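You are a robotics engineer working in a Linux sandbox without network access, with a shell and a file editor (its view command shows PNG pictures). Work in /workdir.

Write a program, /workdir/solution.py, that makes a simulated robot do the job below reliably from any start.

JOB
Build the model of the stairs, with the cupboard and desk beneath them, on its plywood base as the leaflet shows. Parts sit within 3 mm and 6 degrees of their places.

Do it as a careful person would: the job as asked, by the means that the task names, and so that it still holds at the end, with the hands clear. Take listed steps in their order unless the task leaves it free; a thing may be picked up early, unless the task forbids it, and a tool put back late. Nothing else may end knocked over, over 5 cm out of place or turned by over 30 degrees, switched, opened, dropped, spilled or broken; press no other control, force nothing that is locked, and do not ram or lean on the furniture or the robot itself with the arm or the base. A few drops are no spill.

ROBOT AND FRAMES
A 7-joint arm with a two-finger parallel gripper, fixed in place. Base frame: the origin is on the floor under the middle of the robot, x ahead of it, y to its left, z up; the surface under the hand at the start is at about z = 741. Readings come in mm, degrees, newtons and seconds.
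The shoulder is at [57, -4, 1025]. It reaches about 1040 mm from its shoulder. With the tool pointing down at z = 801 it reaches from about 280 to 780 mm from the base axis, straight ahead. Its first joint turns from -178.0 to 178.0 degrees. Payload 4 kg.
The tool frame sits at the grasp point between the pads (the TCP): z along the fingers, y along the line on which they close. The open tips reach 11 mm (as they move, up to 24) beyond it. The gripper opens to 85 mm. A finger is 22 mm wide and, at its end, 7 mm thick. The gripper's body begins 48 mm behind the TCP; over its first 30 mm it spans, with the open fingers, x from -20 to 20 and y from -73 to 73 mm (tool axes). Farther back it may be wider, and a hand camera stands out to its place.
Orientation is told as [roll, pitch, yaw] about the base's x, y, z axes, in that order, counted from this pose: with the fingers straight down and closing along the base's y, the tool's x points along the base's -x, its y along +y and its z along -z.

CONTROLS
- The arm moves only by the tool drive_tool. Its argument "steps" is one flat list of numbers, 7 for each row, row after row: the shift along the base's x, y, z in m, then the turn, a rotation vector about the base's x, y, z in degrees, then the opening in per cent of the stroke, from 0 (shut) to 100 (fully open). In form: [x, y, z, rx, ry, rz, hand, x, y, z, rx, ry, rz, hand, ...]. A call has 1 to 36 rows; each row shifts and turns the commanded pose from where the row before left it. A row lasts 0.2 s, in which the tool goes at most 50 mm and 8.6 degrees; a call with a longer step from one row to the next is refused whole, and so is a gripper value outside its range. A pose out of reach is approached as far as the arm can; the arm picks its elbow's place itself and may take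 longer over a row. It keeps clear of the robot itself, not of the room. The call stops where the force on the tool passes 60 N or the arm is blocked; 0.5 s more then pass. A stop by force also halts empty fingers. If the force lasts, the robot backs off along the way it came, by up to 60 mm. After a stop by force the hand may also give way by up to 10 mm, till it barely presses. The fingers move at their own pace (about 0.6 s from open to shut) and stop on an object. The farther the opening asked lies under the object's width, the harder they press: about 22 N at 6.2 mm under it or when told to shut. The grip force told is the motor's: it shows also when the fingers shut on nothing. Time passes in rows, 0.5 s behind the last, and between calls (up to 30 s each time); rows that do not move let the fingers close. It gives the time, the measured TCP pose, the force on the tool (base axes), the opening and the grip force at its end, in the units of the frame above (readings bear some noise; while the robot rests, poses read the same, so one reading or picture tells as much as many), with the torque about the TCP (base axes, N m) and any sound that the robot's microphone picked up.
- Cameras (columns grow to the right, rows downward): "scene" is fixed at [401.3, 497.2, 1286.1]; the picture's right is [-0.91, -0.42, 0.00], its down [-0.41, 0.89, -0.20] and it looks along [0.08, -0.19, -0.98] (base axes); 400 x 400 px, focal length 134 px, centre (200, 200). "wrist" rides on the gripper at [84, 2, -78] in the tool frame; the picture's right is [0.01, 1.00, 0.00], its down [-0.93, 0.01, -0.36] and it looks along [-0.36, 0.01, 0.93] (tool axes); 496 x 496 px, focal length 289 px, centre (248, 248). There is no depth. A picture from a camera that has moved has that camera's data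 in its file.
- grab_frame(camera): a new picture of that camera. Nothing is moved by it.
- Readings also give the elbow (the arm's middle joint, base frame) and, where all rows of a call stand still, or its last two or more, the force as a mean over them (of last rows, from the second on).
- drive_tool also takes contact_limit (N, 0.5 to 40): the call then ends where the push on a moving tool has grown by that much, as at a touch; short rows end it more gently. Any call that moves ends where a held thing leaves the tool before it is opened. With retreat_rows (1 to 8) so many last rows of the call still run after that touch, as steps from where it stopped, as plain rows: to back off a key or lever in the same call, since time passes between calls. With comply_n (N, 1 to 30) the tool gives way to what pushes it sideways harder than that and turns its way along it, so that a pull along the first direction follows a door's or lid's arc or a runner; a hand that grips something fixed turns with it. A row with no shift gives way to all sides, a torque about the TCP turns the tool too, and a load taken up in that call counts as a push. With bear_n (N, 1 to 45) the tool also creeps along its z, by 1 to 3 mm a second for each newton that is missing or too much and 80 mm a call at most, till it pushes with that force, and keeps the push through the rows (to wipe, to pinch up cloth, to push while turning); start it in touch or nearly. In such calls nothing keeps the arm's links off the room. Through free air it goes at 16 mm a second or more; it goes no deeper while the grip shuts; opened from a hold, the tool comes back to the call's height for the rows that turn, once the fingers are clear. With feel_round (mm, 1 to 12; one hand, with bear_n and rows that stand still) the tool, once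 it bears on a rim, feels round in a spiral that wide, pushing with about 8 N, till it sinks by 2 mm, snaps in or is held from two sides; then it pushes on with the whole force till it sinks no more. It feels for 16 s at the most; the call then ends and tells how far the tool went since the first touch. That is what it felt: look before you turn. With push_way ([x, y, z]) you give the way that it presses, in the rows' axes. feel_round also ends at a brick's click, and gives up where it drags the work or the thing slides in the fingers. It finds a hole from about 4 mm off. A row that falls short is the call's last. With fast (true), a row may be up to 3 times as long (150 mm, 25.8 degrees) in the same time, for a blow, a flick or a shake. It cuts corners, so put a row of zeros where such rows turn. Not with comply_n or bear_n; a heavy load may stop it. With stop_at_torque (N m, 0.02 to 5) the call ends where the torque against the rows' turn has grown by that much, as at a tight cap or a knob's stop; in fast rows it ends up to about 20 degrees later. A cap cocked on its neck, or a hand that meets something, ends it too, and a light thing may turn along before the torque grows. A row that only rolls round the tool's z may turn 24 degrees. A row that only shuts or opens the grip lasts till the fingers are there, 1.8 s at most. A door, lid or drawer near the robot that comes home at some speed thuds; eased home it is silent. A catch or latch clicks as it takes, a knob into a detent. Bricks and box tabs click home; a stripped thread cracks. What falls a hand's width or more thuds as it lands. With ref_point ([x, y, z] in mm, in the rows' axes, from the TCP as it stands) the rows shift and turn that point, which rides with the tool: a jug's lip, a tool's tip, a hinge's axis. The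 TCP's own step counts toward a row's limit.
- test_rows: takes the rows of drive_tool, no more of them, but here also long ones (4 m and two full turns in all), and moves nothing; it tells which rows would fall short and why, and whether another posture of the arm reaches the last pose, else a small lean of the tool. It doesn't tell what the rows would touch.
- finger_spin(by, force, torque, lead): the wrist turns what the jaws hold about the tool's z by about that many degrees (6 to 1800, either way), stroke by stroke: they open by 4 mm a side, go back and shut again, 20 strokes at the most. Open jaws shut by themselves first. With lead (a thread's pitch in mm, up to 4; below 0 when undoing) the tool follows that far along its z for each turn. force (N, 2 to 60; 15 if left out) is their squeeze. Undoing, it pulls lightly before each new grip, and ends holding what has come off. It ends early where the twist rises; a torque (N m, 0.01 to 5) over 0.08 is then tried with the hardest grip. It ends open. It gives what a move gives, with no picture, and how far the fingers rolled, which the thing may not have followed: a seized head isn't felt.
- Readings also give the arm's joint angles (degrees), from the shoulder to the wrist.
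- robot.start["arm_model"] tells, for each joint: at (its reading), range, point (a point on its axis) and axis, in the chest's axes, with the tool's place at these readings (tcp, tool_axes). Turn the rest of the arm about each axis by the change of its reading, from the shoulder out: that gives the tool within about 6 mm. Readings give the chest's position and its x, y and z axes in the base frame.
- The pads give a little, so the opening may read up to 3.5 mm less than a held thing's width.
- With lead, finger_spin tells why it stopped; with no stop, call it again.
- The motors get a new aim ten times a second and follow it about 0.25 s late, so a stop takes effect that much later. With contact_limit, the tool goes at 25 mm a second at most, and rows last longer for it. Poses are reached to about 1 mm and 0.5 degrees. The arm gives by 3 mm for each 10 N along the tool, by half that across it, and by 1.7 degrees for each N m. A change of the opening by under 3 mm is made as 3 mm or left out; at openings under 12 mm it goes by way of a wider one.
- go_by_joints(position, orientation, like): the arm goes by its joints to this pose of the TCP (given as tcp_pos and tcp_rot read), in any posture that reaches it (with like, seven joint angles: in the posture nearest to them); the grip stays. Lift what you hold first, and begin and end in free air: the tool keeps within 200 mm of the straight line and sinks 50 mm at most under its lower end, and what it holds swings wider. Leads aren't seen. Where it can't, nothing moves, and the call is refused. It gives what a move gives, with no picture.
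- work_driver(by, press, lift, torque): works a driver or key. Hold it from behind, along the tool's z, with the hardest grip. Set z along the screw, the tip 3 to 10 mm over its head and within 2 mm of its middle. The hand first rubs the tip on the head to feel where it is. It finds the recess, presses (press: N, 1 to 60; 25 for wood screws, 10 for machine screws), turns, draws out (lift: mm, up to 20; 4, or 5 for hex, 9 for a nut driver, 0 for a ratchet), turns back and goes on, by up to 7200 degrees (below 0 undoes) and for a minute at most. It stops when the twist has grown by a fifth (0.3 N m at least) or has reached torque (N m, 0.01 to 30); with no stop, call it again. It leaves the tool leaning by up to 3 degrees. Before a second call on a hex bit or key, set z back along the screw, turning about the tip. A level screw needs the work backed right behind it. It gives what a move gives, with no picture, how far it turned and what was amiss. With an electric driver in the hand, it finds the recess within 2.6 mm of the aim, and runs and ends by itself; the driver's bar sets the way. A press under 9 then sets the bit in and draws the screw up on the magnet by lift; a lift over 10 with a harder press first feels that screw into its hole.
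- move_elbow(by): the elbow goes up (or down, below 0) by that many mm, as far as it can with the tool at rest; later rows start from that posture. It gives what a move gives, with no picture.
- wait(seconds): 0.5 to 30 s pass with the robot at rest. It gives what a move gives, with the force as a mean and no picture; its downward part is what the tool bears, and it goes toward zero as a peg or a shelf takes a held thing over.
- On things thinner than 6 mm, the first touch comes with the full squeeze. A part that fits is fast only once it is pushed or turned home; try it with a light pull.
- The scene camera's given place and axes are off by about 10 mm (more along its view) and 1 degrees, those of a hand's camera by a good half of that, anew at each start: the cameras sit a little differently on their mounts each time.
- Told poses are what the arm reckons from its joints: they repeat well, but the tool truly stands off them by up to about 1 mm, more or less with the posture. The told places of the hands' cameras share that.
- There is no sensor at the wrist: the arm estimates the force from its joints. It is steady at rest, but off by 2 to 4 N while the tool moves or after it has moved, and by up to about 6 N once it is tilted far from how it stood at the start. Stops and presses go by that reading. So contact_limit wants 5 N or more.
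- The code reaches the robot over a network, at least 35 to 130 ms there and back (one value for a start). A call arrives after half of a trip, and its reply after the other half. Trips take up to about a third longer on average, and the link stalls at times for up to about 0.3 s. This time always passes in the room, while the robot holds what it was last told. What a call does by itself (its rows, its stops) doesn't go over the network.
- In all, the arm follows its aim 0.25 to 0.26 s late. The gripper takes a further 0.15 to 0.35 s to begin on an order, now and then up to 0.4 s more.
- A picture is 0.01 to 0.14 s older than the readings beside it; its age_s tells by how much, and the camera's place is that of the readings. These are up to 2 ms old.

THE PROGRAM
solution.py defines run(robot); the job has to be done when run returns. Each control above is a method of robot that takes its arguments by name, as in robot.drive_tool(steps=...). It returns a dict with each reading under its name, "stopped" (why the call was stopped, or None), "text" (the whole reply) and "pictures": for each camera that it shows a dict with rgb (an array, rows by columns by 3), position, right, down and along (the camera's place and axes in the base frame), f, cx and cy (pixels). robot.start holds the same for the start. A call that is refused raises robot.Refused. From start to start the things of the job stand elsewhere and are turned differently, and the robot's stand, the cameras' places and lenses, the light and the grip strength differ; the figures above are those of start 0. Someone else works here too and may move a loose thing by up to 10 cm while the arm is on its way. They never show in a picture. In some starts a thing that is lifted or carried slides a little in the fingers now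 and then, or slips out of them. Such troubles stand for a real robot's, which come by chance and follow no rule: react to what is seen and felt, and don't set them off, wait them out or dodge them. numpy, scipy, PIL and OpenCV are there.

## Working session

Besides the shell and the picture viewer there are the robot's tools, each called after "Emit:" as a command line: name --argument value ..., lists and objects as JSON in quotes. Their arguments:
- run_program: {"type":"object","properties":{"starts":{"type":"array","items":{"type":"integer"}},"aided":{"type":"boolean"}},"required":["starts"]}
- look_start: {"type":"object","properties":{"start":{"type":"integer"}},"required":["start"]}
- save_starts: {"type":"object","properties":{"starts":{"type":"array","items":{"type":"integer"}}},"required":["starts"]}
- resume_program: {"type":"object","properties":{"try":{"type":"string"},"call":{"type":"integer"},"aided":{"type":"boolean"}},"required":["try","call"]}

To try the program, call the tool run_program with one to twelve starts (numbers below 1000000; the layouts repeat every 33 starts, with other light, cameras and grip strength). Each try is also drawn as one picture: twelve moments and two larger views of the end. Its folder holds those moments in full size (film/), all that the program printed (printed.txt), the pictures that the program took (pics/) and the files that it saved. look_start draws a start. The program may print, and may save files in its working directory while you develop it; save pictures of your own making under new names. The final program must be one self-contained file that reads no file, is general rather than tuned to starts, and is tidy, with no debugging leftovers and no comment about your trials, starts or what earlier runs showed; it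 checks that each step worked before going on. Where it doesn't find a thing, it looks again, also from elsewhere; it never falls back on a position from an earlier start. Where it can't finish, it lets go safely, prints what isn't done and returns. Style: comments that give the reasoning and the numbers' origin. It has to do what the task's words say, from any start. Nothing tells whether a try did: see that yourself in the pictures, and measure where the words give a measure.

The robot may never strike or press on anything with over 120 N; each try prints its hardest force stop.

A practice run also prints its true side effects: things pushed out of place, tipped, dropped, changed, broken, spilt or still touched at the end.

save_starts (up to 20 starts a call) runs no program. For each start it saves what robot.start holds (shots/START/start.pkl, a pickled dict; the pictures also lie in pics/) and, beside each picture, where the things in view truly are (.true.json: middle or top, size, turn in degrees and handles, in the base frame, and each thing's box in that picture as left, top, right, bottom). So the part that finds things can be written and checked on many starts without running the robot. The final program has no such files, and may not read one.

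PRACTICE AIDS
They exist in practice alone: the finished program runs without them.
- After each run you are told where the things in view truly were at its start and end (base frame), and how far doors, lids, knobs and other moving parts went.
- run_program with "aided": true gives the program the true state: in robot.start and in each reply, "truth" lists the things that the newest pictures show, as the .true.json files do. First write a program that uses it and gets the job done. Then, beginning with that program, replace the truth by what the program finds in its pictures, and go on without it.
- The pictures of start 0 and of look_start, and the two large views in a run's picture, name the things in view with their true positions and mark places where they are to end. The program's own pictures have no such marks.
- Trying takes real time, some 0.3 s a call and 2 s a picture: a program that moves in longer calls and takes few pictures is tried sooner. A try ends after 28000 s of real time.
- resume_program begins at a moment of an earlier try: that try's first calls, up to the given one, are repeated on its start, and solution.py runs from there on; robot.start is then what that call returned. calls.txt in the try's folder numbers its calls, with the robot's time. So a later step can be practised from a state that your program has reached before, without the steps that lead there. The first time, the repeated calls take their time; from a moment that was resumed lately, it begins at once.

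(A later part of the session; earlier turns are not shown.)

```bash
cd /workdir && cat src/05_dev.py src/10_geometry.py src/20_models.py src/25_plan.py
```

```text
NOTES = []
def note(*a):
    s = " ".join(f"{x:.2f}" if isinstance(x, (float, np.floating)) else str(x) for x in a)
    NOTES.append(s)
    if ECHO[0]: print(s)
ECHO = [False]
def ps(T): return "(" + " ".join(f"{x:.1f}" for x in T[:3,3]) + " | " + " ".join(f"{x:.1f}" for x in Rotation.from_matrix(T[:3,:3]).as_euler('xyz',degrees=True)) + ")"
MARKS = []
def mark(view, shape, T):
    MARKS.append((getattr(view, "id", -1), next(k for k, v in globals().items() if v is shape), T))
def against(view, part, T):
    c = apply(T, part.shape.centre)
    near = [t for t in getattr(view, "truth", None) or [] if t["name"].split()[-1] in part.kind.name or part.kind.name in t["name"]]
    if not near: return ""
    t = min(near, key=lambda t: norm(t["centre"] - c))
    return f"TRUE {np.round(t['centre'] - c, 1)} foot {t['foot_top_z'][0] - apply(T, part.shape.corners)[:, 2].min():.1f} tilt {t.get('tilt')}"
import collections
import contextlib
import functools
import itertools

import cv2
import numpy as np
from scipy.spatial import ConvexHull
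from scipy.spatial.transform import Rotation

# ----------------------------------------------------------------------------
# Rigid geometry. A pose is a 4 x 4 matrix; lengths are in mm, angles in degrees.
# ----------------------------------------------------------------------------

EX, EY, EZ = np.eye(3)


def pose(position=(0, 0, 0), axes=np.eye(3)):
    T = np.eye(4)
    T[:3, :3], T[:3, 3] = axes, position
    return T


def shift(x=0.0, y=0.0, z=0.0):
    return pose((x, y, z))


def turn(vector, about=(0, 0, 0)):
    """The turn by a rotation vector about a point."""
    R = Rotation.from_rotvec(vector, degrees=True).as_matrix()
    return pose(about - R @ about, R)


def inv(T):
    return pose(-T[:3, :3].T @ T[:3, 3], T[:3, :3].T)


def apply(T, points):
    return np.asarray(points) @ T[:3, :3].T + T[:3, 3]


def norm(v):
    return np.linalg.norm(v, axis=-1)


def unit(v):
    return v / np.maximum(norm(v), 1e-9)[..., None]


def wrap(angle):
    return (angle + 180) % 360 - 180


def bearing(v):
    return np.degrees(np.arctan2(v[1], v[0]))


def angle_between(a, b):
    return np.degrees(np.arccos(np.clip(unit(a) @ unit(b), -1, 1)))


def turn_between(A, B):
    """The rotation vector, in the outer frame, that takes A's axes to B's."""
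    return Rotation.from_matrix(B[:3, :3] @ A[:3, :3].T).as_rotvec(degrees=True)


def along_line(a, b, spacing):
    """Evenly spread points between a and b, the ends left out."""
    n = max(1, int(round(norm(b - a) / spacing)))
    return a + np.outer((np.arange(n) + 0.5) / n, b - a)


class Solid:
    """A convex body, kept as its corners, face planes and edges."""

    def __init__(self, corners):
        self.corners = np.array(corners, float)
        hull = ConvexHull(self.corners)
        planes, face = np.unique(hull.equations.round(5) + 0.0, axis=0, return_inverse=True)
        self.normals, self.offsets = planes[:, :3], planes[:, 3]
        self.triangles = list(zip(self.corners[hull.simplices], hull.equations[:, :3]))
        self.edges = []
        for i, neighbours in enumerate(hull.neighbors):
            for k, j in enumerate(neighbours):
                if face[i] < face[j]:
                    a, b = self.corners[np.delete(hull.simplices[i], k)]
                    self.edges.append((a, b, self.normals[face[i]], self.normals[face[j]]))

    def distance(self, points):
        """Signed distance; it errs on the small side beyond edges and corners."""
        return (self.normals @ points.T + self.offsets[:, None]).max(0)

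    def hides(self, points, eye):
        """Which of the lines from the points to the eye pass through the body."""
        start = self.normals @ points.T + self.offsets[:, None]
        rate = (self.normals @ eye + self.offsets)[:, None] - start
        cross = -start / np.where(abs(rate) < 1e-9, -1e-9, rate)
        enter = np.where(rate < 1e-9, cross, 0).max(0)
        leave = np.where(rate >= 1e-9, cross, 1).min(0)
        return np.maximum(enter, 0) < np.minimum(leave, 1)

    def skin(self, spacing):
        """Points spread over the faces, with their normals."""
        points, normals = [], []
        for (a, b, c), normal in self.triangles:
            n = int(round(norm(np.cross(b - a, c - a)) / 2 / spacing ** 2))
            uv = (0.3 + np.outer(np.arange(n), (0.7549, 0.5698))) % 1   # an even (R2) sequence
            uv = np.where(uv.sum(1, keepdims=True) > 1, 1 - uv, uv)
            points.append(a + uv @ [b - a, c - a])
            normals.append(np.tile(normal, (n, 1)))
        return np.vstack(points), np.vstack(normals)

    def cloud(self, spacing):
        """Points on the corners, edges and faces, for clearance tests."""
        lines = [along_line(a, b, spacing) for a, b, _, _ in self.edges if norm(b - a) > spacing]
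        return np.vstack([self.corners, self.skin(spacing)[0]] + lines)


def box(xs, ys, zs):
    """A box; a single number stands for a size centred on zero."""
    return Solid(list(itertools.product(*[(-s / 2, s / 2) if np.isscalar(s) else s for s in (xs, ys, zs)])))


def circle(x, y, z, radius, n=12):
    a = np.arange(n) * 2 * np.pi / n
    return np.c_[x + radius * np.cos(a), y + radius * np.sin(a), np.full(n, z)]


def rectangle(x, y, z, length, width):
    return np.array([(x + i * length / 2, y + j * width / 2, z) for i, j in ((-1, -1), (1, -1), (1, 1), (-1, 1))])


def rod(x, y, zs, radius):
    return Solid(np.vstack([circle(x, y, z, radius, 8) for z in zs]))


class Shape:
    """What a thing looks like and the room that it takes.

    solids  convex pieces whose outer edges show in pictures
    marks   (closed outline, face normal): rims of holes and slots
    turned  (x, y, [(z, radius), ...]): round pieces, which show their silhouette
    """

    def __init__(self, colour, solids=(), marks=(), turned=(), spacing=3.0):
        self.colour, self.turned = colour, turned
        rods = [rod(x, y, (z0, z1), (r0 + r1) / 2) for x, y, profile in turned
                for (z0, r0), (z1, r1) in zip(profile, profile[1:]) if z1 - z0 > 1]
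        self.opaque, self.solids = list(solids) or rods, list(solids) + rods
        self.flat_sided = bool(solids)
        self.cloud = np.vstack([s.cloud(max(8, spacing)) for s in self.solids])
        self.corners = self.cloud[ConvexHull(self.cloud).vertices]
        self.low, self.high = self.corners.min(0), self.corners.max(0)
        self.centre, self.radius = (self.low + self.high) / 2, norm(self.high - self.low) / 2

        # One row per edge point: place, tangent and the normals of the two faces that meet there.
        rows = [np.zeros((0, 4, 3))]
        for solid in solids:
            for a, b, n1, n2 in solid.edges:
                p = along_line(a, b, spacing)
                # Where another piece covers one of the faces, there is no edge to see.
                for n, m in ((n1, n2), (n2, n1)):
                    p = p[self.distance(p + 0.1 * n - 0.3 * unit(m - (m @ n) * n)) > 0]
                rows.append(np.stack(np.broadcast_arrays(p, unit(b - a), n1, n2), 1))
        for outline, n in marks:
            for a, b in zip(outline, np.roll(outline, -1, 0)):
                rows.append(np.stack(np.broadcast_arrays(along_line(a, b, spacing), unit(b - a), n, n), 1))
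        out = circle(0, 0, 0, 1, 24)
        for x, y, profile in turned:
            slopes = unit(np.diff(profile, axis=0))
            for (z, r), (dz0, dr0), (dz1, dr1) in zip(profile[1:], slopes, slopes[1:]):
                if dr0 * dz1 > dr1 * dz0:       # a rim, not a groove
                    rim = (x, y, z) + r * out, np.cross(EZ, out), dz0 * out - dr0 * EZ, dz1 * out - dr1 * EZ
                    rows.append(np.stack(rim, 1)[::1 if r > 4 else 2])
        self.edges = np.vstack(rows)

        points, normals = map(np.vstack, zip(*[s.skin(2 * spacing if solids else spacing) for s in self.opaque]))
        outside = self.distance(points + 0.1 * normals) > 0
        self.skin, self.skin_normals = points[outside], normals[outside]

    def distance(self, points):
        return np.min([s.distance(points) for s in self.solids], 0)

    def hides(self, points, eye):
        return np.any([s.hides(points, eye) for s in self.opaque], 0)

    def outline(self, eye):
        """The edge points that an eye in the shape's frame can see, and their tangents."""
        p, t, n1, n2 = self.edges.transpose(1, 0, 2)
        look = unit(eye - p)
        away, facing = np.sort([(look * n1).sum(1), (look * n2).sum(1)], 0)
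        blunt = abs((n1 * n2).sum(1) - 0.8) < 0.199       # such an edge shows only as a silhouette
        seen = (facing > 0.05) & ~(blunt & (away > 0))
        points, tangents = [p[seen]], [t[seen]]
        for x, y, profile in self.turned:
            foot = np.array([x, y, 0.0])
            e = eye - foot
            towards = unit(e * (1, 1, 0))
            for (z0, r0), (z1, r1) in zip(profile, profile[1:]):
                # The eye's rays graze a cone where its normal is square to them.
                cosine = (r0 + (r1 - r0) / max(z1 - z0, 1e-6) * (e[2] - z0)) / max(norm(e[:2]), 1e-6)
                if z1 > z0 and abs(cosine) < 0.9:
                    for side in (-1, 1):
                        out = cosine * towards + side * np.sqrt(1 - cosine ** 2) * np.cross(EZ, towards)
                        a, b = foot + r0 * out + z0 * EZ, foot + r1 * out + z1 * EZ
                        points.append(along_line(a, b, 2.0))
                        tangents.append(np.tile(unit(b - a), (len(points[-1]), 1)))
        points, tangents = np.vstack(points), np.vstack(tangents)
        look = unit(eye - points)
        if self.flat_sided:
            hidden = self.hides(points + 0.5 * look, eye)
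        else:
            ray = points[:, None] + look[:, None] * np.arange(1.0, 100, 1.5)[:, None]
            z, r = np.transpose(self.turned[0][2])
            hidden = (norm(ray[..., :2]) < np.interp(ray[..., 2], z, r, 0, 0) - 0.1).any(1)
        return points[~hidden], tangents[~hidden]


# ----------------------------------------------------------------------------
# The kit. Sizes are measured from the parts. The model frame has its origin in
# the middle of the base's top, x up the stairs, y to the wall string and z up.
# A part's own frame has the axes that it will have in the finished model.
# ----------------------------------------------------------------------------

BASE_THICK, SLOT_DEPTH, TREAD_THICK, TENON = 18.0, 8.0, 6.0, 17.0
RUN, RISE, FIRST_RISE = 40.0, 26.0, 28.0
STRING_Y, CUPBOARD_X, LEG_X = 40.0, -14.0, 88.5
STEP_X = -102.0 + RUN * np.arange(6)          # pins and holes of the strings
STEP_Z = FIRST_RISE + RISE * np.arange(6)     # over a string's foot
PITCH = np.degrees(np.arctan2(RISE, RUN))
RAIL_AXES = turn(-PITCH * EY)                 # x along the handrail


def pin(x, y, z, height, radius):
    return x, y, [(z, radius), (z + height - 2, radius), (z + height, radius / 2)]


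def holes(places, z_top, z_bottom, radius):
    return [(circle(x, y, z, radius), n) for x, y in places
            for z, n in ((z_top, EZ), (z_bottom, -EZ)) if z is not None]


def plate(outline, thickness=12.0):
    """An upright board with a convex outline in x and z."""
    return Solid([(x, y, z) for x, z in outline for y in (-thickness / 2, thickness / 2)])


def open_string_boards():
    def soffit(x):
        return 8 + (x + 80) * RISE / RUN
    boards = [box((-120, -80), 12, (0, FIRST_RISE)), box((106, 120), 12, (0, STEP_Z[5]))]
    for k in range(1, 6):
        a, b = -120 + RUN * k, min(-80 + RUN * k, 106)
        boards.append(plate([(a, soffit(a)), (b, soffit(b)), (b, STEP_Z[k]), (a, STEP_Z[k])]))
    return boards


def rail_pieces():
    """A 12 x 10 bar with rounded corners, and a block at each end."""
    section = [(i * y, j * z / np.cos(np.radians(PITCH))) for y, z in ((5.95, 3.7), (4.65, 5))
               for i in (-1, 1) for j in (-1, 1)]
    bar = Solid([(x, y, z + x * RISE / RUN) for x in (-92.15, 92.15) for y, z in section])
    return [bar] + [box((92.15 * s, 107.85 * s), 15.7, (58.15 * s, 71.85 * s)) for s in (-1, 1)]


BASE = Shape("wood", [box(296, 128, (-BASE_THICK, 0))],
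             [(rectangle(x, y, 0, length + 0.6, width + 0.6), EZ) for x, y, length, width in
              ((0, STRING_Y, 240, 12), (-100, -STRING_Y, 40, 12), (113, -STRING_Y, 14, 12), (LEG_X, 0, 12, 50))],
             [pin(CUPBOARD_X + x, 6, 0, 9.5, 2.5) for x in (-11, 11)], spacing=4.0)
CUPBOARD = Shape("wood", [box(44, 50, (0, 56)), box((22, 38), 50, (30, 40))],
                 [(rectangle(0, 0, 56, 40.9, 46.9), EZ)], [pin(32, 0, 40, 6, 2)])
LEG = Shape("wood", [box(12, 50, (0, 48))], turned=[pin(0, 0, 48, 6, 2)], spacing=2.5)
WELL = Shape("wood", [box(89.5, 50, (0, 4))] + [box(89.5, (21.6 * s, 25 * s), (4, 14)) for s in (-1, 1)]
             + [box((41.35 * s, 44.75 * s), 43.2, (4, 14)) for s in (-1, 1)],
             holes(((-35.25, 0), (35.25, 0)), 4, 0, 2.4))
LID = Shape("wood", [box(89.4, (-27.8, 25), (0, 2.5)),
                     Solid([(x, y, z) for x in (-44.7, 44.7)
                            for y, z in ((-27.8, 2.5), (-25.3, 0), (-28.1, -13.5), (-30.6, -13.5))])])
WALL_STRING = Shape("blue", [box((x - 18, x + 22), 12, (0, z)) for x, z in zip(STEP_X, STEP_Z)],
                    turned=[pin(x, 0, z, 6, 2.5) for x, z in zip(STEP_X, STEP_Z)], spacing=4.0)
OPEN_STRING = Shape("white", open_string_boards(),
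                    [(circle(x, 0, z, 2.8), EZ) for x, z in zip(STEP_X, STEP_Z)], spacing=4.0)
TREAD = Shape("wood", [box(43, 100, (0, TREAD_THICK))], holes(((0, -STRING_Y), (0, STRING_Y)), TREAD_THICK, 0, 2.9))
TENON_PROFILE = [(0, 0), (0, 1.3), (2, 2.5), (TENON, 2.5)]
BALUSTER = Shape("white", turned=[(0, 0, TENON_PROFILE + [
    (TENON, 5), (31, 5), (34.5, 3.8), (40.3, 5), (90, 4.2), (95, 2.6), (95, 0)])])
NEWEL = Shape("brown", turned=[(0, 0, TENON_PROFILE + [
    (TENON, 6.9), (38, 6.9), (42, 4.4), (49, 6.3), (73, 4.7), (77, 6.9), (97, 6.9),
    (97, 2.5), (105, 2.5), (107, 1.3), (107, 0)])])
RAIL = Shape("brown", rail_pieces(), holes([(-100, 0)], -58, -72, 2.9) + holes([(100, 0)], 72, 58, 2.9))
LEAFLET = Shape("white", [Solid([(x, y, z) for x in (-210, 210)
                                 for y, z in ((0, 5.4), (150, 265.2), (151, 264.6), (1, 4.8))])], spacing=10.0)


def fitting(x, y, length, width, height):
    return box((x - length / 2, x + length / 2), (y - width / 2, y + width / 2), (-BASE_THICK, height - BASE_THICK))


# The racks are fixed to the bench like the base, so they are given in the model frame.
MAT_X, MAT_Y = (-550, 530), (-250, 430)
POST_RACK = Shape("white", [fitting(303.5, -180, 242, 32, 22)])
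RACKS = [POST_RACK] + [Shape("white", bars, spacing=10.0) for bars in (
    [fitting(x, -15, 10, 220, 10) for x in (210, 260, 340, 390)] + [fitting(300, 91, 190, 10, 5)],
    [fitting(-243, y, 87, 18, 18) for y in (-121, 93)] + [fitting(-243, -14, 15, 196, 6)],
    [fitting(x, -165, 12, 50, 12) for x in (-70, 70)] + [fitting(0, -145, 128, 10, 5)],
    [fitting(x, -179, 10, 30, 15) for x in (-376, -326)] + [fitting(-351, -169, 40, 10, 5)])]
# The wall, and room for whatever stands on the bench beyond the mat's ends.
SURROUNDINGS = [Shape("white", [solid], spacing=100.0) for solid in (
    fitting(0, MAT_Y[1] + 100, 1600, 200, 900),
    fitting(MAT_X[0] - 170, 90, 300, 680, 80), fitting(MAT_X[1] + 170, 90, 300, 680, 80))]


def tip_reach(opening):
    """How far the fingertips stand beyond the TCP: they swing on 57.5 mm links."""
    return np.sqrt(57.5 ** 2 - (opening / 2 - 5.7) ** 2) - 32.6


def finger_solids(opening):
    """Pad, backing and links of both fingers, in the tool frame."""
    y, tip = opening / 2, tip_reach(opening)
    knuckle = 64 + 0.11 * opening
    outlines = [(22, [(y, tip), (y + 7.5, tip), (y + 7.5, tip - 38), (y, tip - 38)]),
                (22, [(y + 7, tip - 12), (y + 14, tip - 38), (y + 7, tip - 38)]),
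                (39, [(y + 2, tip - 39), (y + 14, tip - 38), (y + 31, tip - 45), (knuckle, tip - 80),
                      (knuckle, tip - 96), (40, -95), (10, -95), (y + 1, tip - 48)])]
    return [Solid([(x, side * v, z) for v, z in outline for x in (-width / 2, width / 2)])
            for width, outline in outlines for side in (-1, 1)]


# Palm, wrist, the two camera housings and the cable box, in the tool frame.
HAND_BODY = np.vstack([solid.cloud(15) for solid in (
    box(60, 80, (-80, -62)), rod(0, 0, (-140, -78), 44), rod(0, 0, (-350, -140), 50),
    box((40, 108), 44, (-125, -68)), box((40, 100), 100, (-180, -120)), box((-74, -40), 46, (-155, -95)))])


@functools.lru_cache(maxsize=None)
def finger_cloud(opening):
    return np.vstack([solid.cloud(6 if k < 4 else 12) for k, solid in enumerate(finger_solids(opening))])


# ----------------------------------------------------------------------------
# How each kind of part lies, is held and goes in.
# ----------------------------------------------------------------------------

Grip = collections.namedtuple("Grip", "cost pose width")    # pose: the tool's, in the part's frame


def grips(point, across, width, depths, cost=0.0, approach=-EZ, leans=(0, 15, -15, 30, -30, 45, -45), cants=(0,)):
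    """Ways to pinch a part at a point. The tips pass the point by one of the depths, the first being the best.

    The hand may lean along the pads, or be canted a little across them.
    """
    axes = pose(point, np.column_stack([np.cross(across, approach), across, approach]))
    return [Grip(cost + abs(lean) / 20 + abs(cant) / 10 + 0.5 * k,
                 axes @ turn(cant * EX) @ turn(lean * EY) @ turn(half * EZ) @ shift(z=depth - tip_reach(width)), width)
            for (k, depth), lean, cant, half in itertools.product(enumerate(depths), leans, cants, (0, 180))]


class Kind:
    """
    rests   how it usually lies on the bench top, up to a turn about the vertical
    twins   the turns that leave it the same
    entry   how far over its place it first meets its pins or slots
    camera  the sides (model bearings) from which the hand's camera sees it go in well
    """

    def __init__(self, name, shape, rests, holds, entry, camera, twins=()):
        self.name, self.shape, self.rests, self.entry, self.camera = name, shape, rests, entry, camera
        self.grips, self.twins = sorted(holds, key=lambda grip: grip.cost), [np.eye(4), *twins]

    def nearest_twin(self, T, other):
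        """Of the poses that look the same as T, the one that is turned least from another."""
        return min((T @ twin for twin in self.twins), key=lambda U: norm(turn_between(other, U)))


HALF_TURN, ANY_TURN = [turn(180 * EZ)], [turn(a * EZ) for a in range(15, 360, 15)]
LID_TILT = turn(-13.6 * EX)              # on a flat top the lid lies on its lip and its back edge
RAIL_ON_SIDE = [shift(z=18) @ turn(roll * EX) @ inv(RAIL_AXES) for roll in (-90, 90)]

CUPBOARDS = Kind("cupboard", CUPBOARD, [shift()],
                 grips((0, 0, 45), EY, 50, [10]) + grips((0, 0, 52), EX, 44, [4.5], 3), 9.5, (0, 180))
LEGS = Kind("desk leg", LEG, [shift()],
            grips((0, 0, 37), EX, 12, [10]) + grips((0, 0, 37), EY, 50, [10], 2), SLOT_DEPTH, (90, 180), HALF_TURN)
WELLS = Kind("desk well", WELL, [shift()],
             grips((0, 0, 8), EY, 50, [6, 3, 0]) + grips((43, 0, 12), EX, 3.4, [6, 3, 0], 4), 6, (0, 180), HALF_TURN)
LIDS = Kind("desk lid", LID, [shift(z=6) @ LID_TILT, shift(z=15), shift(z=12) @ turn(-5 * EX)],
            grips((0, -2.5, -6.7), LID_TILT[1, :3], 57.5, [3, 1.5, 0.3], approach=-LID_TILT[2, :3], leans=[0]),
            13.5, (0, 180))
WALL_STRINGS = Kind("wall string", WALL_STRING, [shift(z=2)], grips((32, 0, 95), EY, 12, [12]), SLOT_DEPTH, (180,))
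OPEN_STRINGS = Kind("open string", OPEN_STRING, [shift(z=2)], grips((24, 0, 93), EY, 12, [12]), SLOT_DEPTH, (180,))
TREADS = Kind("tread", TREAD,       # on the ladder, on the mat, or with one edge fallen between the ladder's bars
              [shift(z=10) @ turn(90 * EZ), shift(), shift(z=7) @ turn(11 * EY), shift(z=8.5) @ turn(23 * EY)],
              grips((0, 0, 0), EX, 43, [2.5, -1, -2.5, -4], leans=[0], cants=(0, 6, -6)), 6, (90,), HALF_TURN)
BALUSTERS = Kind("baluster", BALUSTER, [shift(z=5)], grips((0, 0, 80), EY, 9, [12]), TENON, (90, 180), ANY_TURN)
NEWELS = Kind("newel post", NEWEL, [shift(z=5)], grips((0, 0, 87), EY, 14, [12]), TENON, (90, 180), ANY_TURN)
RAILS = Kind("handrail", RAIL, RAIL_ON_SIDE,
             [grip for s in (0, 26, 36) for grip in grips(s * RAIL_AXES[:3, 0], EY, 12, [10, 7], s / 40, leans=(0, 15, -15))]
             + [grip for s in (-45, 45) for side in (-EY, EY)
                for grip in grips(s * RAIL_AXES[:3, 0], RAIL_AXES[:3, 2], 10, [6], 1, side, (0, 15, -15))],
             10, (180,), [turn(180 * EY)])


class Part:
    """One part of the kit: its place in the model frame, the parts it rests on, and its pose once found."""

    def __init__(self, kind, place, *mates):
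        self.kind, self.shape, self.place, self.mates = kind, kind.shape, shift(*place), mates
        self.release = np.eye(4)      # where the fingers let go of it, seen from its place
        self.pose, self.fitted = None, False


def leaflet_steps():
    """The parts in the leaflet's order."""
    step_z = STEP_Z - SLOT_DEPTH
    post_z = step_z + TREAD_THICK - TENON
    cupboard, leg = Part(CUPBOARDS, (CUPBOARD_X, 0, 0)), Part(LEGS, (LEG_X, 0, -SLOT_DEPTH))
    well = Part(WELLS, (LEG_X - 35.25, 0, 40), cupboard, leg)
    lid = Part(LIDS, (LEG_X - 35.25, 0, 54), well)
    strings = [Part(WALL_STRINGS, (0, STRING_Y, -SLOT_DEPTH)), Part(OPEN_STRINGS, (0, -STRING_Y, -SLOT_DEPTH))]
    treads = [Part(TREADS, (x, 0, z), *strings) for x, z in zip(STEP_X, step_z)]
    # Behind the second tread the cupboard leaves 4.5 mm for a 7.5 mm finger. That tread is set on its
    # pin with its back edge raised over the cupboard's top, and sinks the last 8 mm by itself.
    treads[1].release = shift(z=5.3) @ turn(-10.5 * EY)
    balusters, newels = ([Part(kind, (STEP_X[k], -STRING_Y, post_z[k]), treads[k]) for k in steps]
                         for kind, steps in ((BALUSTERS, (1, 2, 3, 4)), (NEWELS, (0, 5))))
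    rail = Part(RAILS, (STEP_X.mean(), -STRING_Y, post_z.mean() + 97 + 7), *newels)
    return [cupboard, leg, well, lid, *strings, *treads, *balusters, *newels, rail]
```

```bash
cd /workdir && cat src/30_vision.py src/40_search.py src/50_arm.py
```

```text
# ----------------------------------------------------------------------------
# Measuring: a shape's edges are laid on the edges in the pictures.
# ----------------------------------------------------------------------------

def sample(image, uv, mode=cv2.INTER_LINEAR):
    uv = uv.astype(np.float32)
    return cv2.remap(image, uv[..., 0], uv[..., 1], mode)


def ramp(x, zero, one):
    return np.clip((x - zero) / (one - zero), 0, 1)


def in_sight(points, eye, blockers):
    """Which points no (shape, pose) blocker hides from the eye."""
    seen, middle = np.ones(len(points), bool), points.mean(0)
    spread, sight = norm(points - middle).max(), middle - eye
    for shape, T in blockers:
        centre = apply(T, shape.centre) - eye
        if norm(centre - np.clip(centre @ sight / (sight @ sight), 0, 1) * sight) < shape.radius + spread:
            seen &= ~shape.hides(apply(inv(T), points + 1.5 * unit(eye - points)), apply(inv(T), eye))
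    return seen


COLOURS = ("wood", "brown", "white", "blue")


class View:
    """One picture. `mount` corrects the camera's told pose and is shared by the hand's views."""

    def __init__(self, picture, mount=np.eye(4), tool=None, opening=None):
        self.rgb, self.f = np.ascontiguousarray(picture["rgb"], np.uint8), float(picture["f"])
        self.middle = np.array([picture["cx"], picture["cy"]]) - 0.5    # pixel centres are whole numbers
        u, _, vt = np.linalg.svd(np.column_stack([picture[k] for k in ("right", "down", "along")]))
        self.told, self.mount = pose(picture["position"], u @ vt), mount
        self.tool, self.opening = tool, opening

    @property
    def camera(self):
        return self.told @ self.mount

    @property
    def eye(self):
        return self.camera[:3, 3]

    def pixels(self, local):
        return self.middle + self.f * local[..., :2] / np.maximum(local[..., 2:], 1.0)

    def project(self, points):
        return self.pixels(apply(inv(self.camera), points))

    def gradient(self):
        smooth = cv2.GaussianBlur(self.rgb.astype(np.float32), (0, 0), 0.6)
        return [cv2.Scharr(smooth, cv2.CV_32F, dx, 1 - dx, scale=1 / 32) for dx in (1, 0)]

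    def free(self):
        """1 where the picture shows the room, 0 on the fingers and at the border."""
        mask = np.zeros(self.rgb.shape[:2], np.uint8)
        mask[4:-4, 4:-4] = 1
        if self.tool is not None:
            for solid in finger_solids(self.opening):
                hull = cv2.convexHull(self.project(apply(self.tool, solid.corners)).round().astype(np.int32))
                cv2.fillConvexPoly(mask, hull, 0)
        return cv2.erode(mask, np.ones((5, 5), np.uint8))

    def colours(self):
        """How well each pixel fits each of the kit's COLOURS, 0 to 255.

        Light and cast vary, so colours are taken as log ratios against the green mat's in the same picture.
        """
        r, g, b = np.log(cv2.GaussianBlur(self.rgb.astype(np.float32), (0, 0), 0.8) + 4).transpose(2, 0, 1)
        tone = np.stack([r - g, b - g, g], -1)
        pixels = cv2.blur(tone, (5, 5))[::3, ::3][(self.free[::3, ::3] > 0) & (g[::3, ::3] > np.log(35))]
        green = pixels[:, 0] + 0.3 * pixels[:, 1]
        mat = np.median(pixels[green <= np.percentile(green, 8)], 0)
        for _ in range(3):
            off = norm(pixels[:, :2] - mat[:2])
            mat = np.median(pixels[off <= max(0.05, off.min())], 0)
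        red, blue, light = (tone - mat).transpose(2, 0, 1)
        warm = red - 0.25 * blue
        wood = ramp(warm, 0.15, 0.3) * ramp(light, -1.2, -0.7)
        brown = ramp(red, 0.2, 0.38) * ramp(light, 0.55, 0.25)
        white = ramp(light, 0.05, 0.4) * ramp(warm, 0.42, 0.28) * ramp(red, 0.02, 0.08)
        slate = np.maximum(ramp(blue, 0.04, 0.12) * ramp(light, 0.8, 0.5), wood)     # its cut edges are bare wood
        return (255 * np.stack([wood, brown, white, slate], -1)).astype(np.uint8)

    def blot_out(self, shape, T):
        local = apply(inv(self.camera) @ T, shape.cloud)
        uv = self.pixels(local[local[:, 2] > 20])
        if len(uv):
            cv2.fillConvexPoly(self.free, cv2.convexHull(uv.round().astype(np.int32)), 0)

    def shows(self, points, blockers=()):
        """Which points lie in the picture, hidden neither by the fingers nor by (shape, pose) blockers."""
        if not len(points):
            return np.zeros(0, bool)
        inside = sample(self.free, self.project(points)[None], cv2.INTER_NEAREST)[0] > 0
        return inside & in_sight(points, self.eye, blockers)

    def outline(self, shape, T, blockers):
        points, tangents = shape.outline(apply(inv(T), self.eye))
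        seen = self.shows(apply(T, points), blockers)
        return points[seen], tangents[seen]

    def edges_near(self, local, tangents, reach):
        """For edge points in the camera's frame: the picture's best edge within `reach` pixels across each.

        Gives the normals in the picture, the offsets along them, how clear each edge is (0 to 1)
        and the share of its length that foreshortening leaves.
        """
        uv = self.pixels(local)
        along = self.pixels(local + tangents) - uv
        length = np.minimum(norm(along) * local[:, 2] / self.f, 1)
        normal = unit(along)[:, ::-1] * (1, -1)
        offsets = np.arange(-reach - 0.5, reach + 0.6, 0.5)
        gx, gy = (sample(g, uv[:, None] + offsets[:, None] * normal[:, None], cv2.INTER_CUBIC) for g in self.gradient)
        nx, ny = normal.T[:, :, None, None]
        across, aslant = norm(gx * nx + gy * ny), norm(gy * nx - gx * ny)
        # Grain gives slopes of about 3 grey levels a pixel; a clear edge is steeper and runs the right way.
        clear = across ** 2 / (across ** 2 + 4 * aslant ** 2 + 6.0 ** 2)
        before, peak, after = across[:, :-2], across[:, 1:-1], across[:, 2:]
        clear = clear[:, 1:-1] * ((peak >= before) & (peak > after))
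        best = np.arange(len(uv)), (clear * peak ** 0.3 * np.exp(-(offsets[1:-1] / reach) ** 2)).argmax(1)
        vertex = 0.25 * (after - before)[best] / np.maximum((2 * peak - before - after)[best], 1e-6)
        return normal, offsets[1:-1][best[1]] + np.clip(vertex, -0.25, 0.25), clear[best], length


class Group:
    """Several (shape, pose) members that are fitted as one."""

    def __init__(self, members):
        self.members = members

    def outline(self, eye):
        seen = [(T, *shape.outline(apply(inv(T), eye))) for shape, T in self.members]
        return np.vstack([apply(T, p) for T, p, _ in seen]), np.vstack([t @ T[:3, :3].T for T, _, t in seen])


def twist(x):
    return shift(*x[:3]) @ turn(x[3:6])


def twist_rows(points, pull):
    """How much a twist (mm, degrees) moves points along the given directions."""
    return np.hstack([pull, np.radians(np.cross(points, pull))])


Fit = collections.namedtuple("Fit", "pose support count spread mount")


def fit(shape, start, views, freedom, frame=None, blockers=(), reaches=(6, 4, 2.5, 1.5, 1.5), mount_freedom=1e-4):
    """Move a shape from `start` till its edges lie on the pictures' (robust Gauss-Newton).

    freedom holds the standard deviations of the shifts along, and turns about, the axes of `frame`.
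    The arm's told pose is off by some tenths of a millimetre, differently in each posture, so every
    view but the last may shift by that much: the result holds for the newest view's posture.
    support is the share of the outline that was found again, count the number of points behind it.
    """
    frame = pose(apply(start, shape.centre)) if frame is None else frame
    sigma = np.r_[freedom, np.broadcast_to(mount_freedom, 6), np.full(3 * len(views) - 3, 0.3), [1e-4] * 3]
    x, prior = np.zeros(len(sigma)), np.diag(sigma ** -2.0)
    outlines = None
    for round_, reach in enumerate(reaches):
        T = frame @ twist(x[:6]) @ inv(frame) @ start
        if round_ in (0, 2):
            outlines = [view.outline(shape, T, blockers) for view in views]
        rows = []
        for k, (view, (points, tangents)) in enumerate(zip(views, outlines)):
            if len(points):
                own = slice(12 + 3 * k, 15 + 3 * k)
                camera = view.camera @ twist(x[6:12]) @ shift(*x[own])
                M, F = inv(camera) @ T, inv(frame) @ camera
                local = apply(M, points)
                normal, offset, clear, length = view.edges_near(local, tangents @ M[:3, :3].T, reach)
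                depth = np.maximum(local[:, 2:], 1.0)
                pull = np.c_[normal, -(normal * local[:, :2]).sum(1, keepdims=True) / depth] * view.f / depth
                J = np.zeros((len(local), len(x)))
                J[:, :6] = twist_rows(apply(F, local) - x[:3], pull @ F[:3, :3].T)
                J[:, 6:12], J[:, own] = -twist_rows(local, pull), -pull
                rows.append((J, offset, clear, length))
        if not rows:
            return Fit(start, 0.0, 0, np.asarray(freedom, float), np.eye(4))
        J, offset, clear, length = (np.concatenate(column) for column in zip(*rows))
        step = np.zeros(len(x))
        for scale in (reach, reach / 2, reach / 3):
            # Neighbouring points share their errors, so each counts as good to one pixel only.
            weight = clear * length / (1 + ((offset - J @ step) / scale) ** 2)
            H = J.T @ (J * weight[:, None]) + prior
            step = np.linalg.solve(H, J.T @ (weight * offset) - prior @ x)
        x += step
    found = clear * np.exp(-0.5 * ((offset - J @ step) / 0.8) ** 2)
    return Fit(frame @ twist(x[:6]) @ inv(frame) @ start, found @ length / max(length.sum(), 1.0), length.sum(),
               np.sqrt(np.diag(np.linalg.inv(H))[:6]), twist(x[6:12]))


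# ----------------------------------------------------------------------------
# Finding: the pictures are laid on level planes. A thing's edges and colours
# agree between the views on the planes at their own heights.
# ----------------------------------------------------------------------------

class Survey:
    """A patch of the table (ranges of x and y in `frame`) as several views show it."""

    CELL, LEVEL_STEP = 2.0, 3.0

    def __init__(self, views, frame, xs, ys):
        self.views, self.frame, self.levels = views, frame, {}
        self.x, self.y = np.meshgrid(np.arange(*xs, self.CELL), np.arange(*ys, self.CELL))

    def level(self, k):
        """Edge direction (as cosine and sine of twice its angle) and the COLOURS on plane number k."""
        if k not in self.levels:
            points = apply(self.frame, np.stack([self.x, self.y, np.full_like(self.x, k * self.LEVEL_STEP)], -1))
            total, count = np.zeros((6,) + self.x.shape, np.float32), np.full(self.x.shape, 0.05, np.float32)
            for view in self.views:
                uv = view.project(points)
                weight = sample(view.free, uv, cv2.INTER_NEAREST) * unit(view.eye - points)[..., 2].clip(0) ** 4
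                flat = cv2.GaussianBlur(sample(view.rgb, uv).astype(np.float32), (0, 0), 0.7)
                gx, gy = (cv2.Sobel(flat, cv2.CV_32F, dx, 1 - dx, scale=1 / 8) for dx in (1, 0))
                xx, yy, xy = ((a * b) @ np.ones(3, np.float32) for a, b in ((gx, gx), (gy, gy), (gx, gy)))
                total[:2] += weight * np.array([yy - xx, -2 * xy]) / (xx + yy + 12.0 ** 2)
                total[2:] += weight * sample(view.colours, uv).transpose(2, 0, 1) / 255
                count += weight
            self.levels[k] = total / count
        return self.levels[k]

    def add_shifted(self, score, layer, weight, point):
        dx, dy = np.round(point[:2] / self.CELL).astype(int)
        h, w = score.shape
        if abs(dx) < w and abs(dy) < h:
            score[max(-dy, 0):h - max(dy, 0), max(-dx, 0):w - max(dx, 0)] += \
                np.float32(weight) * layer[max(dy, 0):h + min(dy, 0), max(dx, 0):w + min(dx, 0)]

    def candidates(self, shape, rest, span, keep):
        """The likeliest poses of a shape that lies as in `rest`, turned by up to `span` about the vertical."""
        points, tangents = shape.outline(apply(inv(rest), 1e4 * EZ))
        points, tangents = apply(rest, points), tangents @ rest[:3, :3].T
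        level = np.round(points[:, 2] / self.LEVEL_STEP).astype(int)
        flat = abs(tangents[:, 2]) < 0.5
        levels = [k for k, _ in collections.Counter(level[flat]).most_common(6)]
        chosen = np.flatnonzero(flat & np.isin(level, levels))
        chosen = chosen[np.linspace(0, len(chosen) - 1, min(len(chosen), 48)).astype(int)]
        faces = apply(rest, shape.skin)[(shape.skin_normals @ rest[2, :3] > 0.4) | (not shape.flat_sided)]
        face_level = np.round(faces[:, 2] / self.LEVEL_STEP).astype(int)
        tinted = np.flatnonzero(np.isin(face_level, levels) | (not shape.flat_sided))
        tinted = tinted[np.linspace(0, len(tinted) - 1, min(len(tinted), 16)).astype(int)]

        best, best_yaw = np.full(self.x.shape, -9, np.float32), np.zeros(self.x.shape)
        step = np.clip(np.degrees(1.5 * self.CELL / norm(points[:, :2]).max()), 1.5, 6)
        for yaw in np.arange(-span / 2, span / 2 + 1e-6, step):
            R, score = turn(yaw * EZ), np.zeros_like(best)
            for i in chosen:
                twice = 2 * np.radians(bearing(tangents[i]) + yaw)
                for layer, share in zip(self.level(level[i]), (np.cos(twice), np.sin(twice))):
                    self.add_shifted(score, layer, share / len(chosen), apply(R, points[i]))
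            for i in tinted:
                layer = self.level(face_level[i])[2 + COLOURS.index(shape.colour)]
                self.add_shifted(score, layer, 0.5 / len(tinted), apply(R, faces[i]))
            best_yaw[score > best] = yaw
            best = np.maximum(best, score)
        peaks = np.flatnonzero(best == cv2.dilate(best, np.ones((9, 9), np.uint8)))
        return [self.frame @ shift(self.x.flat[i], self.y.flat[i]) @ turn(best_yaw.flat[i] * EZ) @ rest
                for i in peaks[np.argsort(-best.flat[peaks])[:keep]]]


def colour_match(shape, T, views, blockers=()):
    """The share of a shape's visible faces that shows its colour."""
    total, count = 0.0, 1.0
    for view in views:
        eye = apply(inv(T), view.eye)
        facing = (unit(eye - shape.skin) * shape.skin_normals).sum(1)
        points, facing = apply(T, shape.skin[facing > 0.2]), facing[facing > 0.2]
        if len(points):
            weight = facing * view.shows(points, blockers)
            total += weight @ sample(view.colours, view.project(points)[None])[0, :, COLOURS.index(shape.colour)] / 255
            count += weight.sum()
    return total / count


# ----------------------------------------------------------------------------
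# The arm. Its lengths and joint ranges are those of robot.start["arm_model"].
# ----------------------------------------------------------------------------

SHOULDER = np.array([60.0, 0.0, 1025.0])
UPPER_ARM, FOREARM, HAND = 421.0, 314.4, 309.5
LONGEST, SHORTEST = 716.0, 275.0       # shoulder to wrist, with the elbow well off both its stops
STROKE = 85.0
FINGERS_DOWN = turn(180 * EX)


def hand_axes(heading, lean=0.0):
    """Fingers down and the camera's side towards `heading`; then leant over to that side."""
    return turn(heading * EZ) @ turn(lean * EY) @ FINGERS_DOWN


def wrist_of(T):
    return apply(T, -HAND * EZ) - SHOULDER


def posture(T):
    """The joint angles, and the elbow's place, that give a pose with the elbow straight up."""
    wrist = wrist_of(T)
    d = np.clip(norm(wrist), UPPER_ARM - FOREARM + 1, UPPER_ARM + FOREARM - 1)
    at_shoulder, at_wrist = (np.degrees(np.arccos((a * a + d * d - b * b) / (2 * a * d)))
                             for a, b in ((UPPER_ARM, FOREARM), (FOREARM, UPPER_ARM)))
    j1, j2, j4 = bearing(wrist), angle_between(wrist, EZ) - at_shoulder, at_shoulder + at_wrist
    upper = turn(j1 * EZ) @ turn(j2 * EY)
    M = inv(upper @ turn(j4 * EY)) @ T
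    joints = [j1, j2, 0.0, j4, -bearing(M[:2, 2]), angle_between(M[:3, 2], EZ), bearing(M[2, :2])]
    return joints, SHOULDER + UPPER_ARM * upper[:3, 2]


def slack(T):
    """How far a pose lies inside the arm's reach, in mm or degrees; below 0 it is outside."""
    wrist, (_, _, _, _, j5, j6, j7) = wrist_of(T), posture(T)[0]
    return min(LONGEST - norm(wrist), norm(wrist) - SHORTEST, norm(wrist[:2]) - 170,
               150 - abs(j5), 113 - j6, j6 - 15, 172 - abs(j7))


def within_reach(T):
    """The pose, drawn in or pushed out at its height till the wrist can be there."""
    wrist = wrist_of(T)
    near, far = (np.sqrt(max(d ** 2 - wrist[2] ** 2, 170 ** 2)) for d in (SHORTEST, LONGEST))
    return shift(*(unit(wrist[:2]) * np.clip(norm(wrist[:2]), near, far) - wrist[:2])) @ T


def blend(A, B, share):
    return pose(A[:3, 3] + share * (B - A)[:3, 3], (turn(share * turn_between(A, B)) @ A)[:3, :3])


def straight(A, B, step):
    """Poses from A to B that are `step` mm apart; a degree counts as 5 mm."""
    n = int(max(norm((B - A)[:3, 3]), 5 * norm(turn_between(A, B))) / step) + 1
    return [blend(A, B, (k + 1) / n) for k in range(n)]


def swing(A, B, step):
    """Like straight, but round the shoulder, and never turning the hand through its last joint's stop."""
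    def split(T):
        out = T[:3, 3] - SHOULDER
        radial = turn(-bearing(out) * EZ) @ T
        tilt = unit(np.cross(-EZ, radial[:3, 2])) * angle_between(-EZ, radial[:3, 2])
        j7 = posture(T)[0][6]
        return np.r_[norm(out[:2]), out[2], bearing(out), j7 + wrap(bearing((turn(-tilt) @ radial)[:2, 0]) - j7), tilt]

    def join(q):
        return pose(SHOULDER) @ turn(q[2] * EZ) @ shift(q[0], 0, q[1]) @ turn(q[4:]) @ hand_axes(q[3])
    a, b = split(A), split(B)
    d = b - a
    length = max(norm([d[0], d[1], np.radians(d[2]) * max(a[0], b[0])]), 5 * (abs(d[2] + d[3]) + norm(d[4:])))
    n = int(length / step) + 1
    return [within_reach(join(a + d * (k + 1) / n)) for k in range(n)]


class Arm:
    """The robot's controls. Rows are steps from the commanded pose, which is tracked here as `aim`."""

    def __init__(self, robot):
        self.robot, self.mount = robot, np.eye(4)
        self.note(robot.start)
        self.aim, self.grip = self.tool, min(self.opening, STROKE)
        self.camera = inv(self.tool) @ View(self.picture("wrist")).told

    def note(self, reply):
        turned = Rotation.from_euler("xyz", reply["tcp_rot"], degrees=True).as_matrix()
        self.tool = pose(reply["tcp_pos"], turned @ np.diag([-1.0, 1.0, -1.0]))
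        self.opening, self.force = reply["opening"], np.array(reply["force"])
        self.joints, self.elbow, self.stopped = reply["joint angles"], np.array(reply["elbow"]), reply["stopped"]

    def picture(self, camera):
        return self.robot.grab_frame(camera=camera)["pictures"][camera]

    def view(self):
        view = View(self.picture("wrist"), self.mount, opening=self.opening)
        self.tool = view.tool = view.told @ inv(self.camera)    # the camera's axes are told with more digits
        return view

    def drive(self, path, **options):
        """Go through the poses, a row each where the limits allow. False if the arm was stopped on the way."""
        rows = []
        for goal in path:
            for T in straight(self.aim, goal, 42):
                rows.append([*(T - self.aim)[:3, 3] / 1000, *turn_between(self.aim, T), 100 * self.grip / STROKE])
                self.aim = T
        for first in range(0, len(rows), 36):
            self.note(self.robot.drive_tool(steps=np.ravel(rows[first:first + 36]).tolist(), **options))
            if self.stopped:
                self.aim = self.tool
                return False
        return True

    def glide(self, path, **options):
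        """Drive through free air and come to rest.

        There the tool lands within some tenths of a millimetre of its aim, which keeps the tracking true.
        """
        arrived = self.drive(path + path[-1:], **options)
        lost = norm((self.tool - self.aim)[:3, 3]) > 2.5 or norm(turn_between(self.aim, self.tool)) > 1.2
        self.aim = blend(self.aim, self.tool, 1.0 if lost else 0.3)
        return arrived and not lost

        self.grip = float(np.clip(opening, 0, STROKE))
        self.drive([self.aim] * 3)
```

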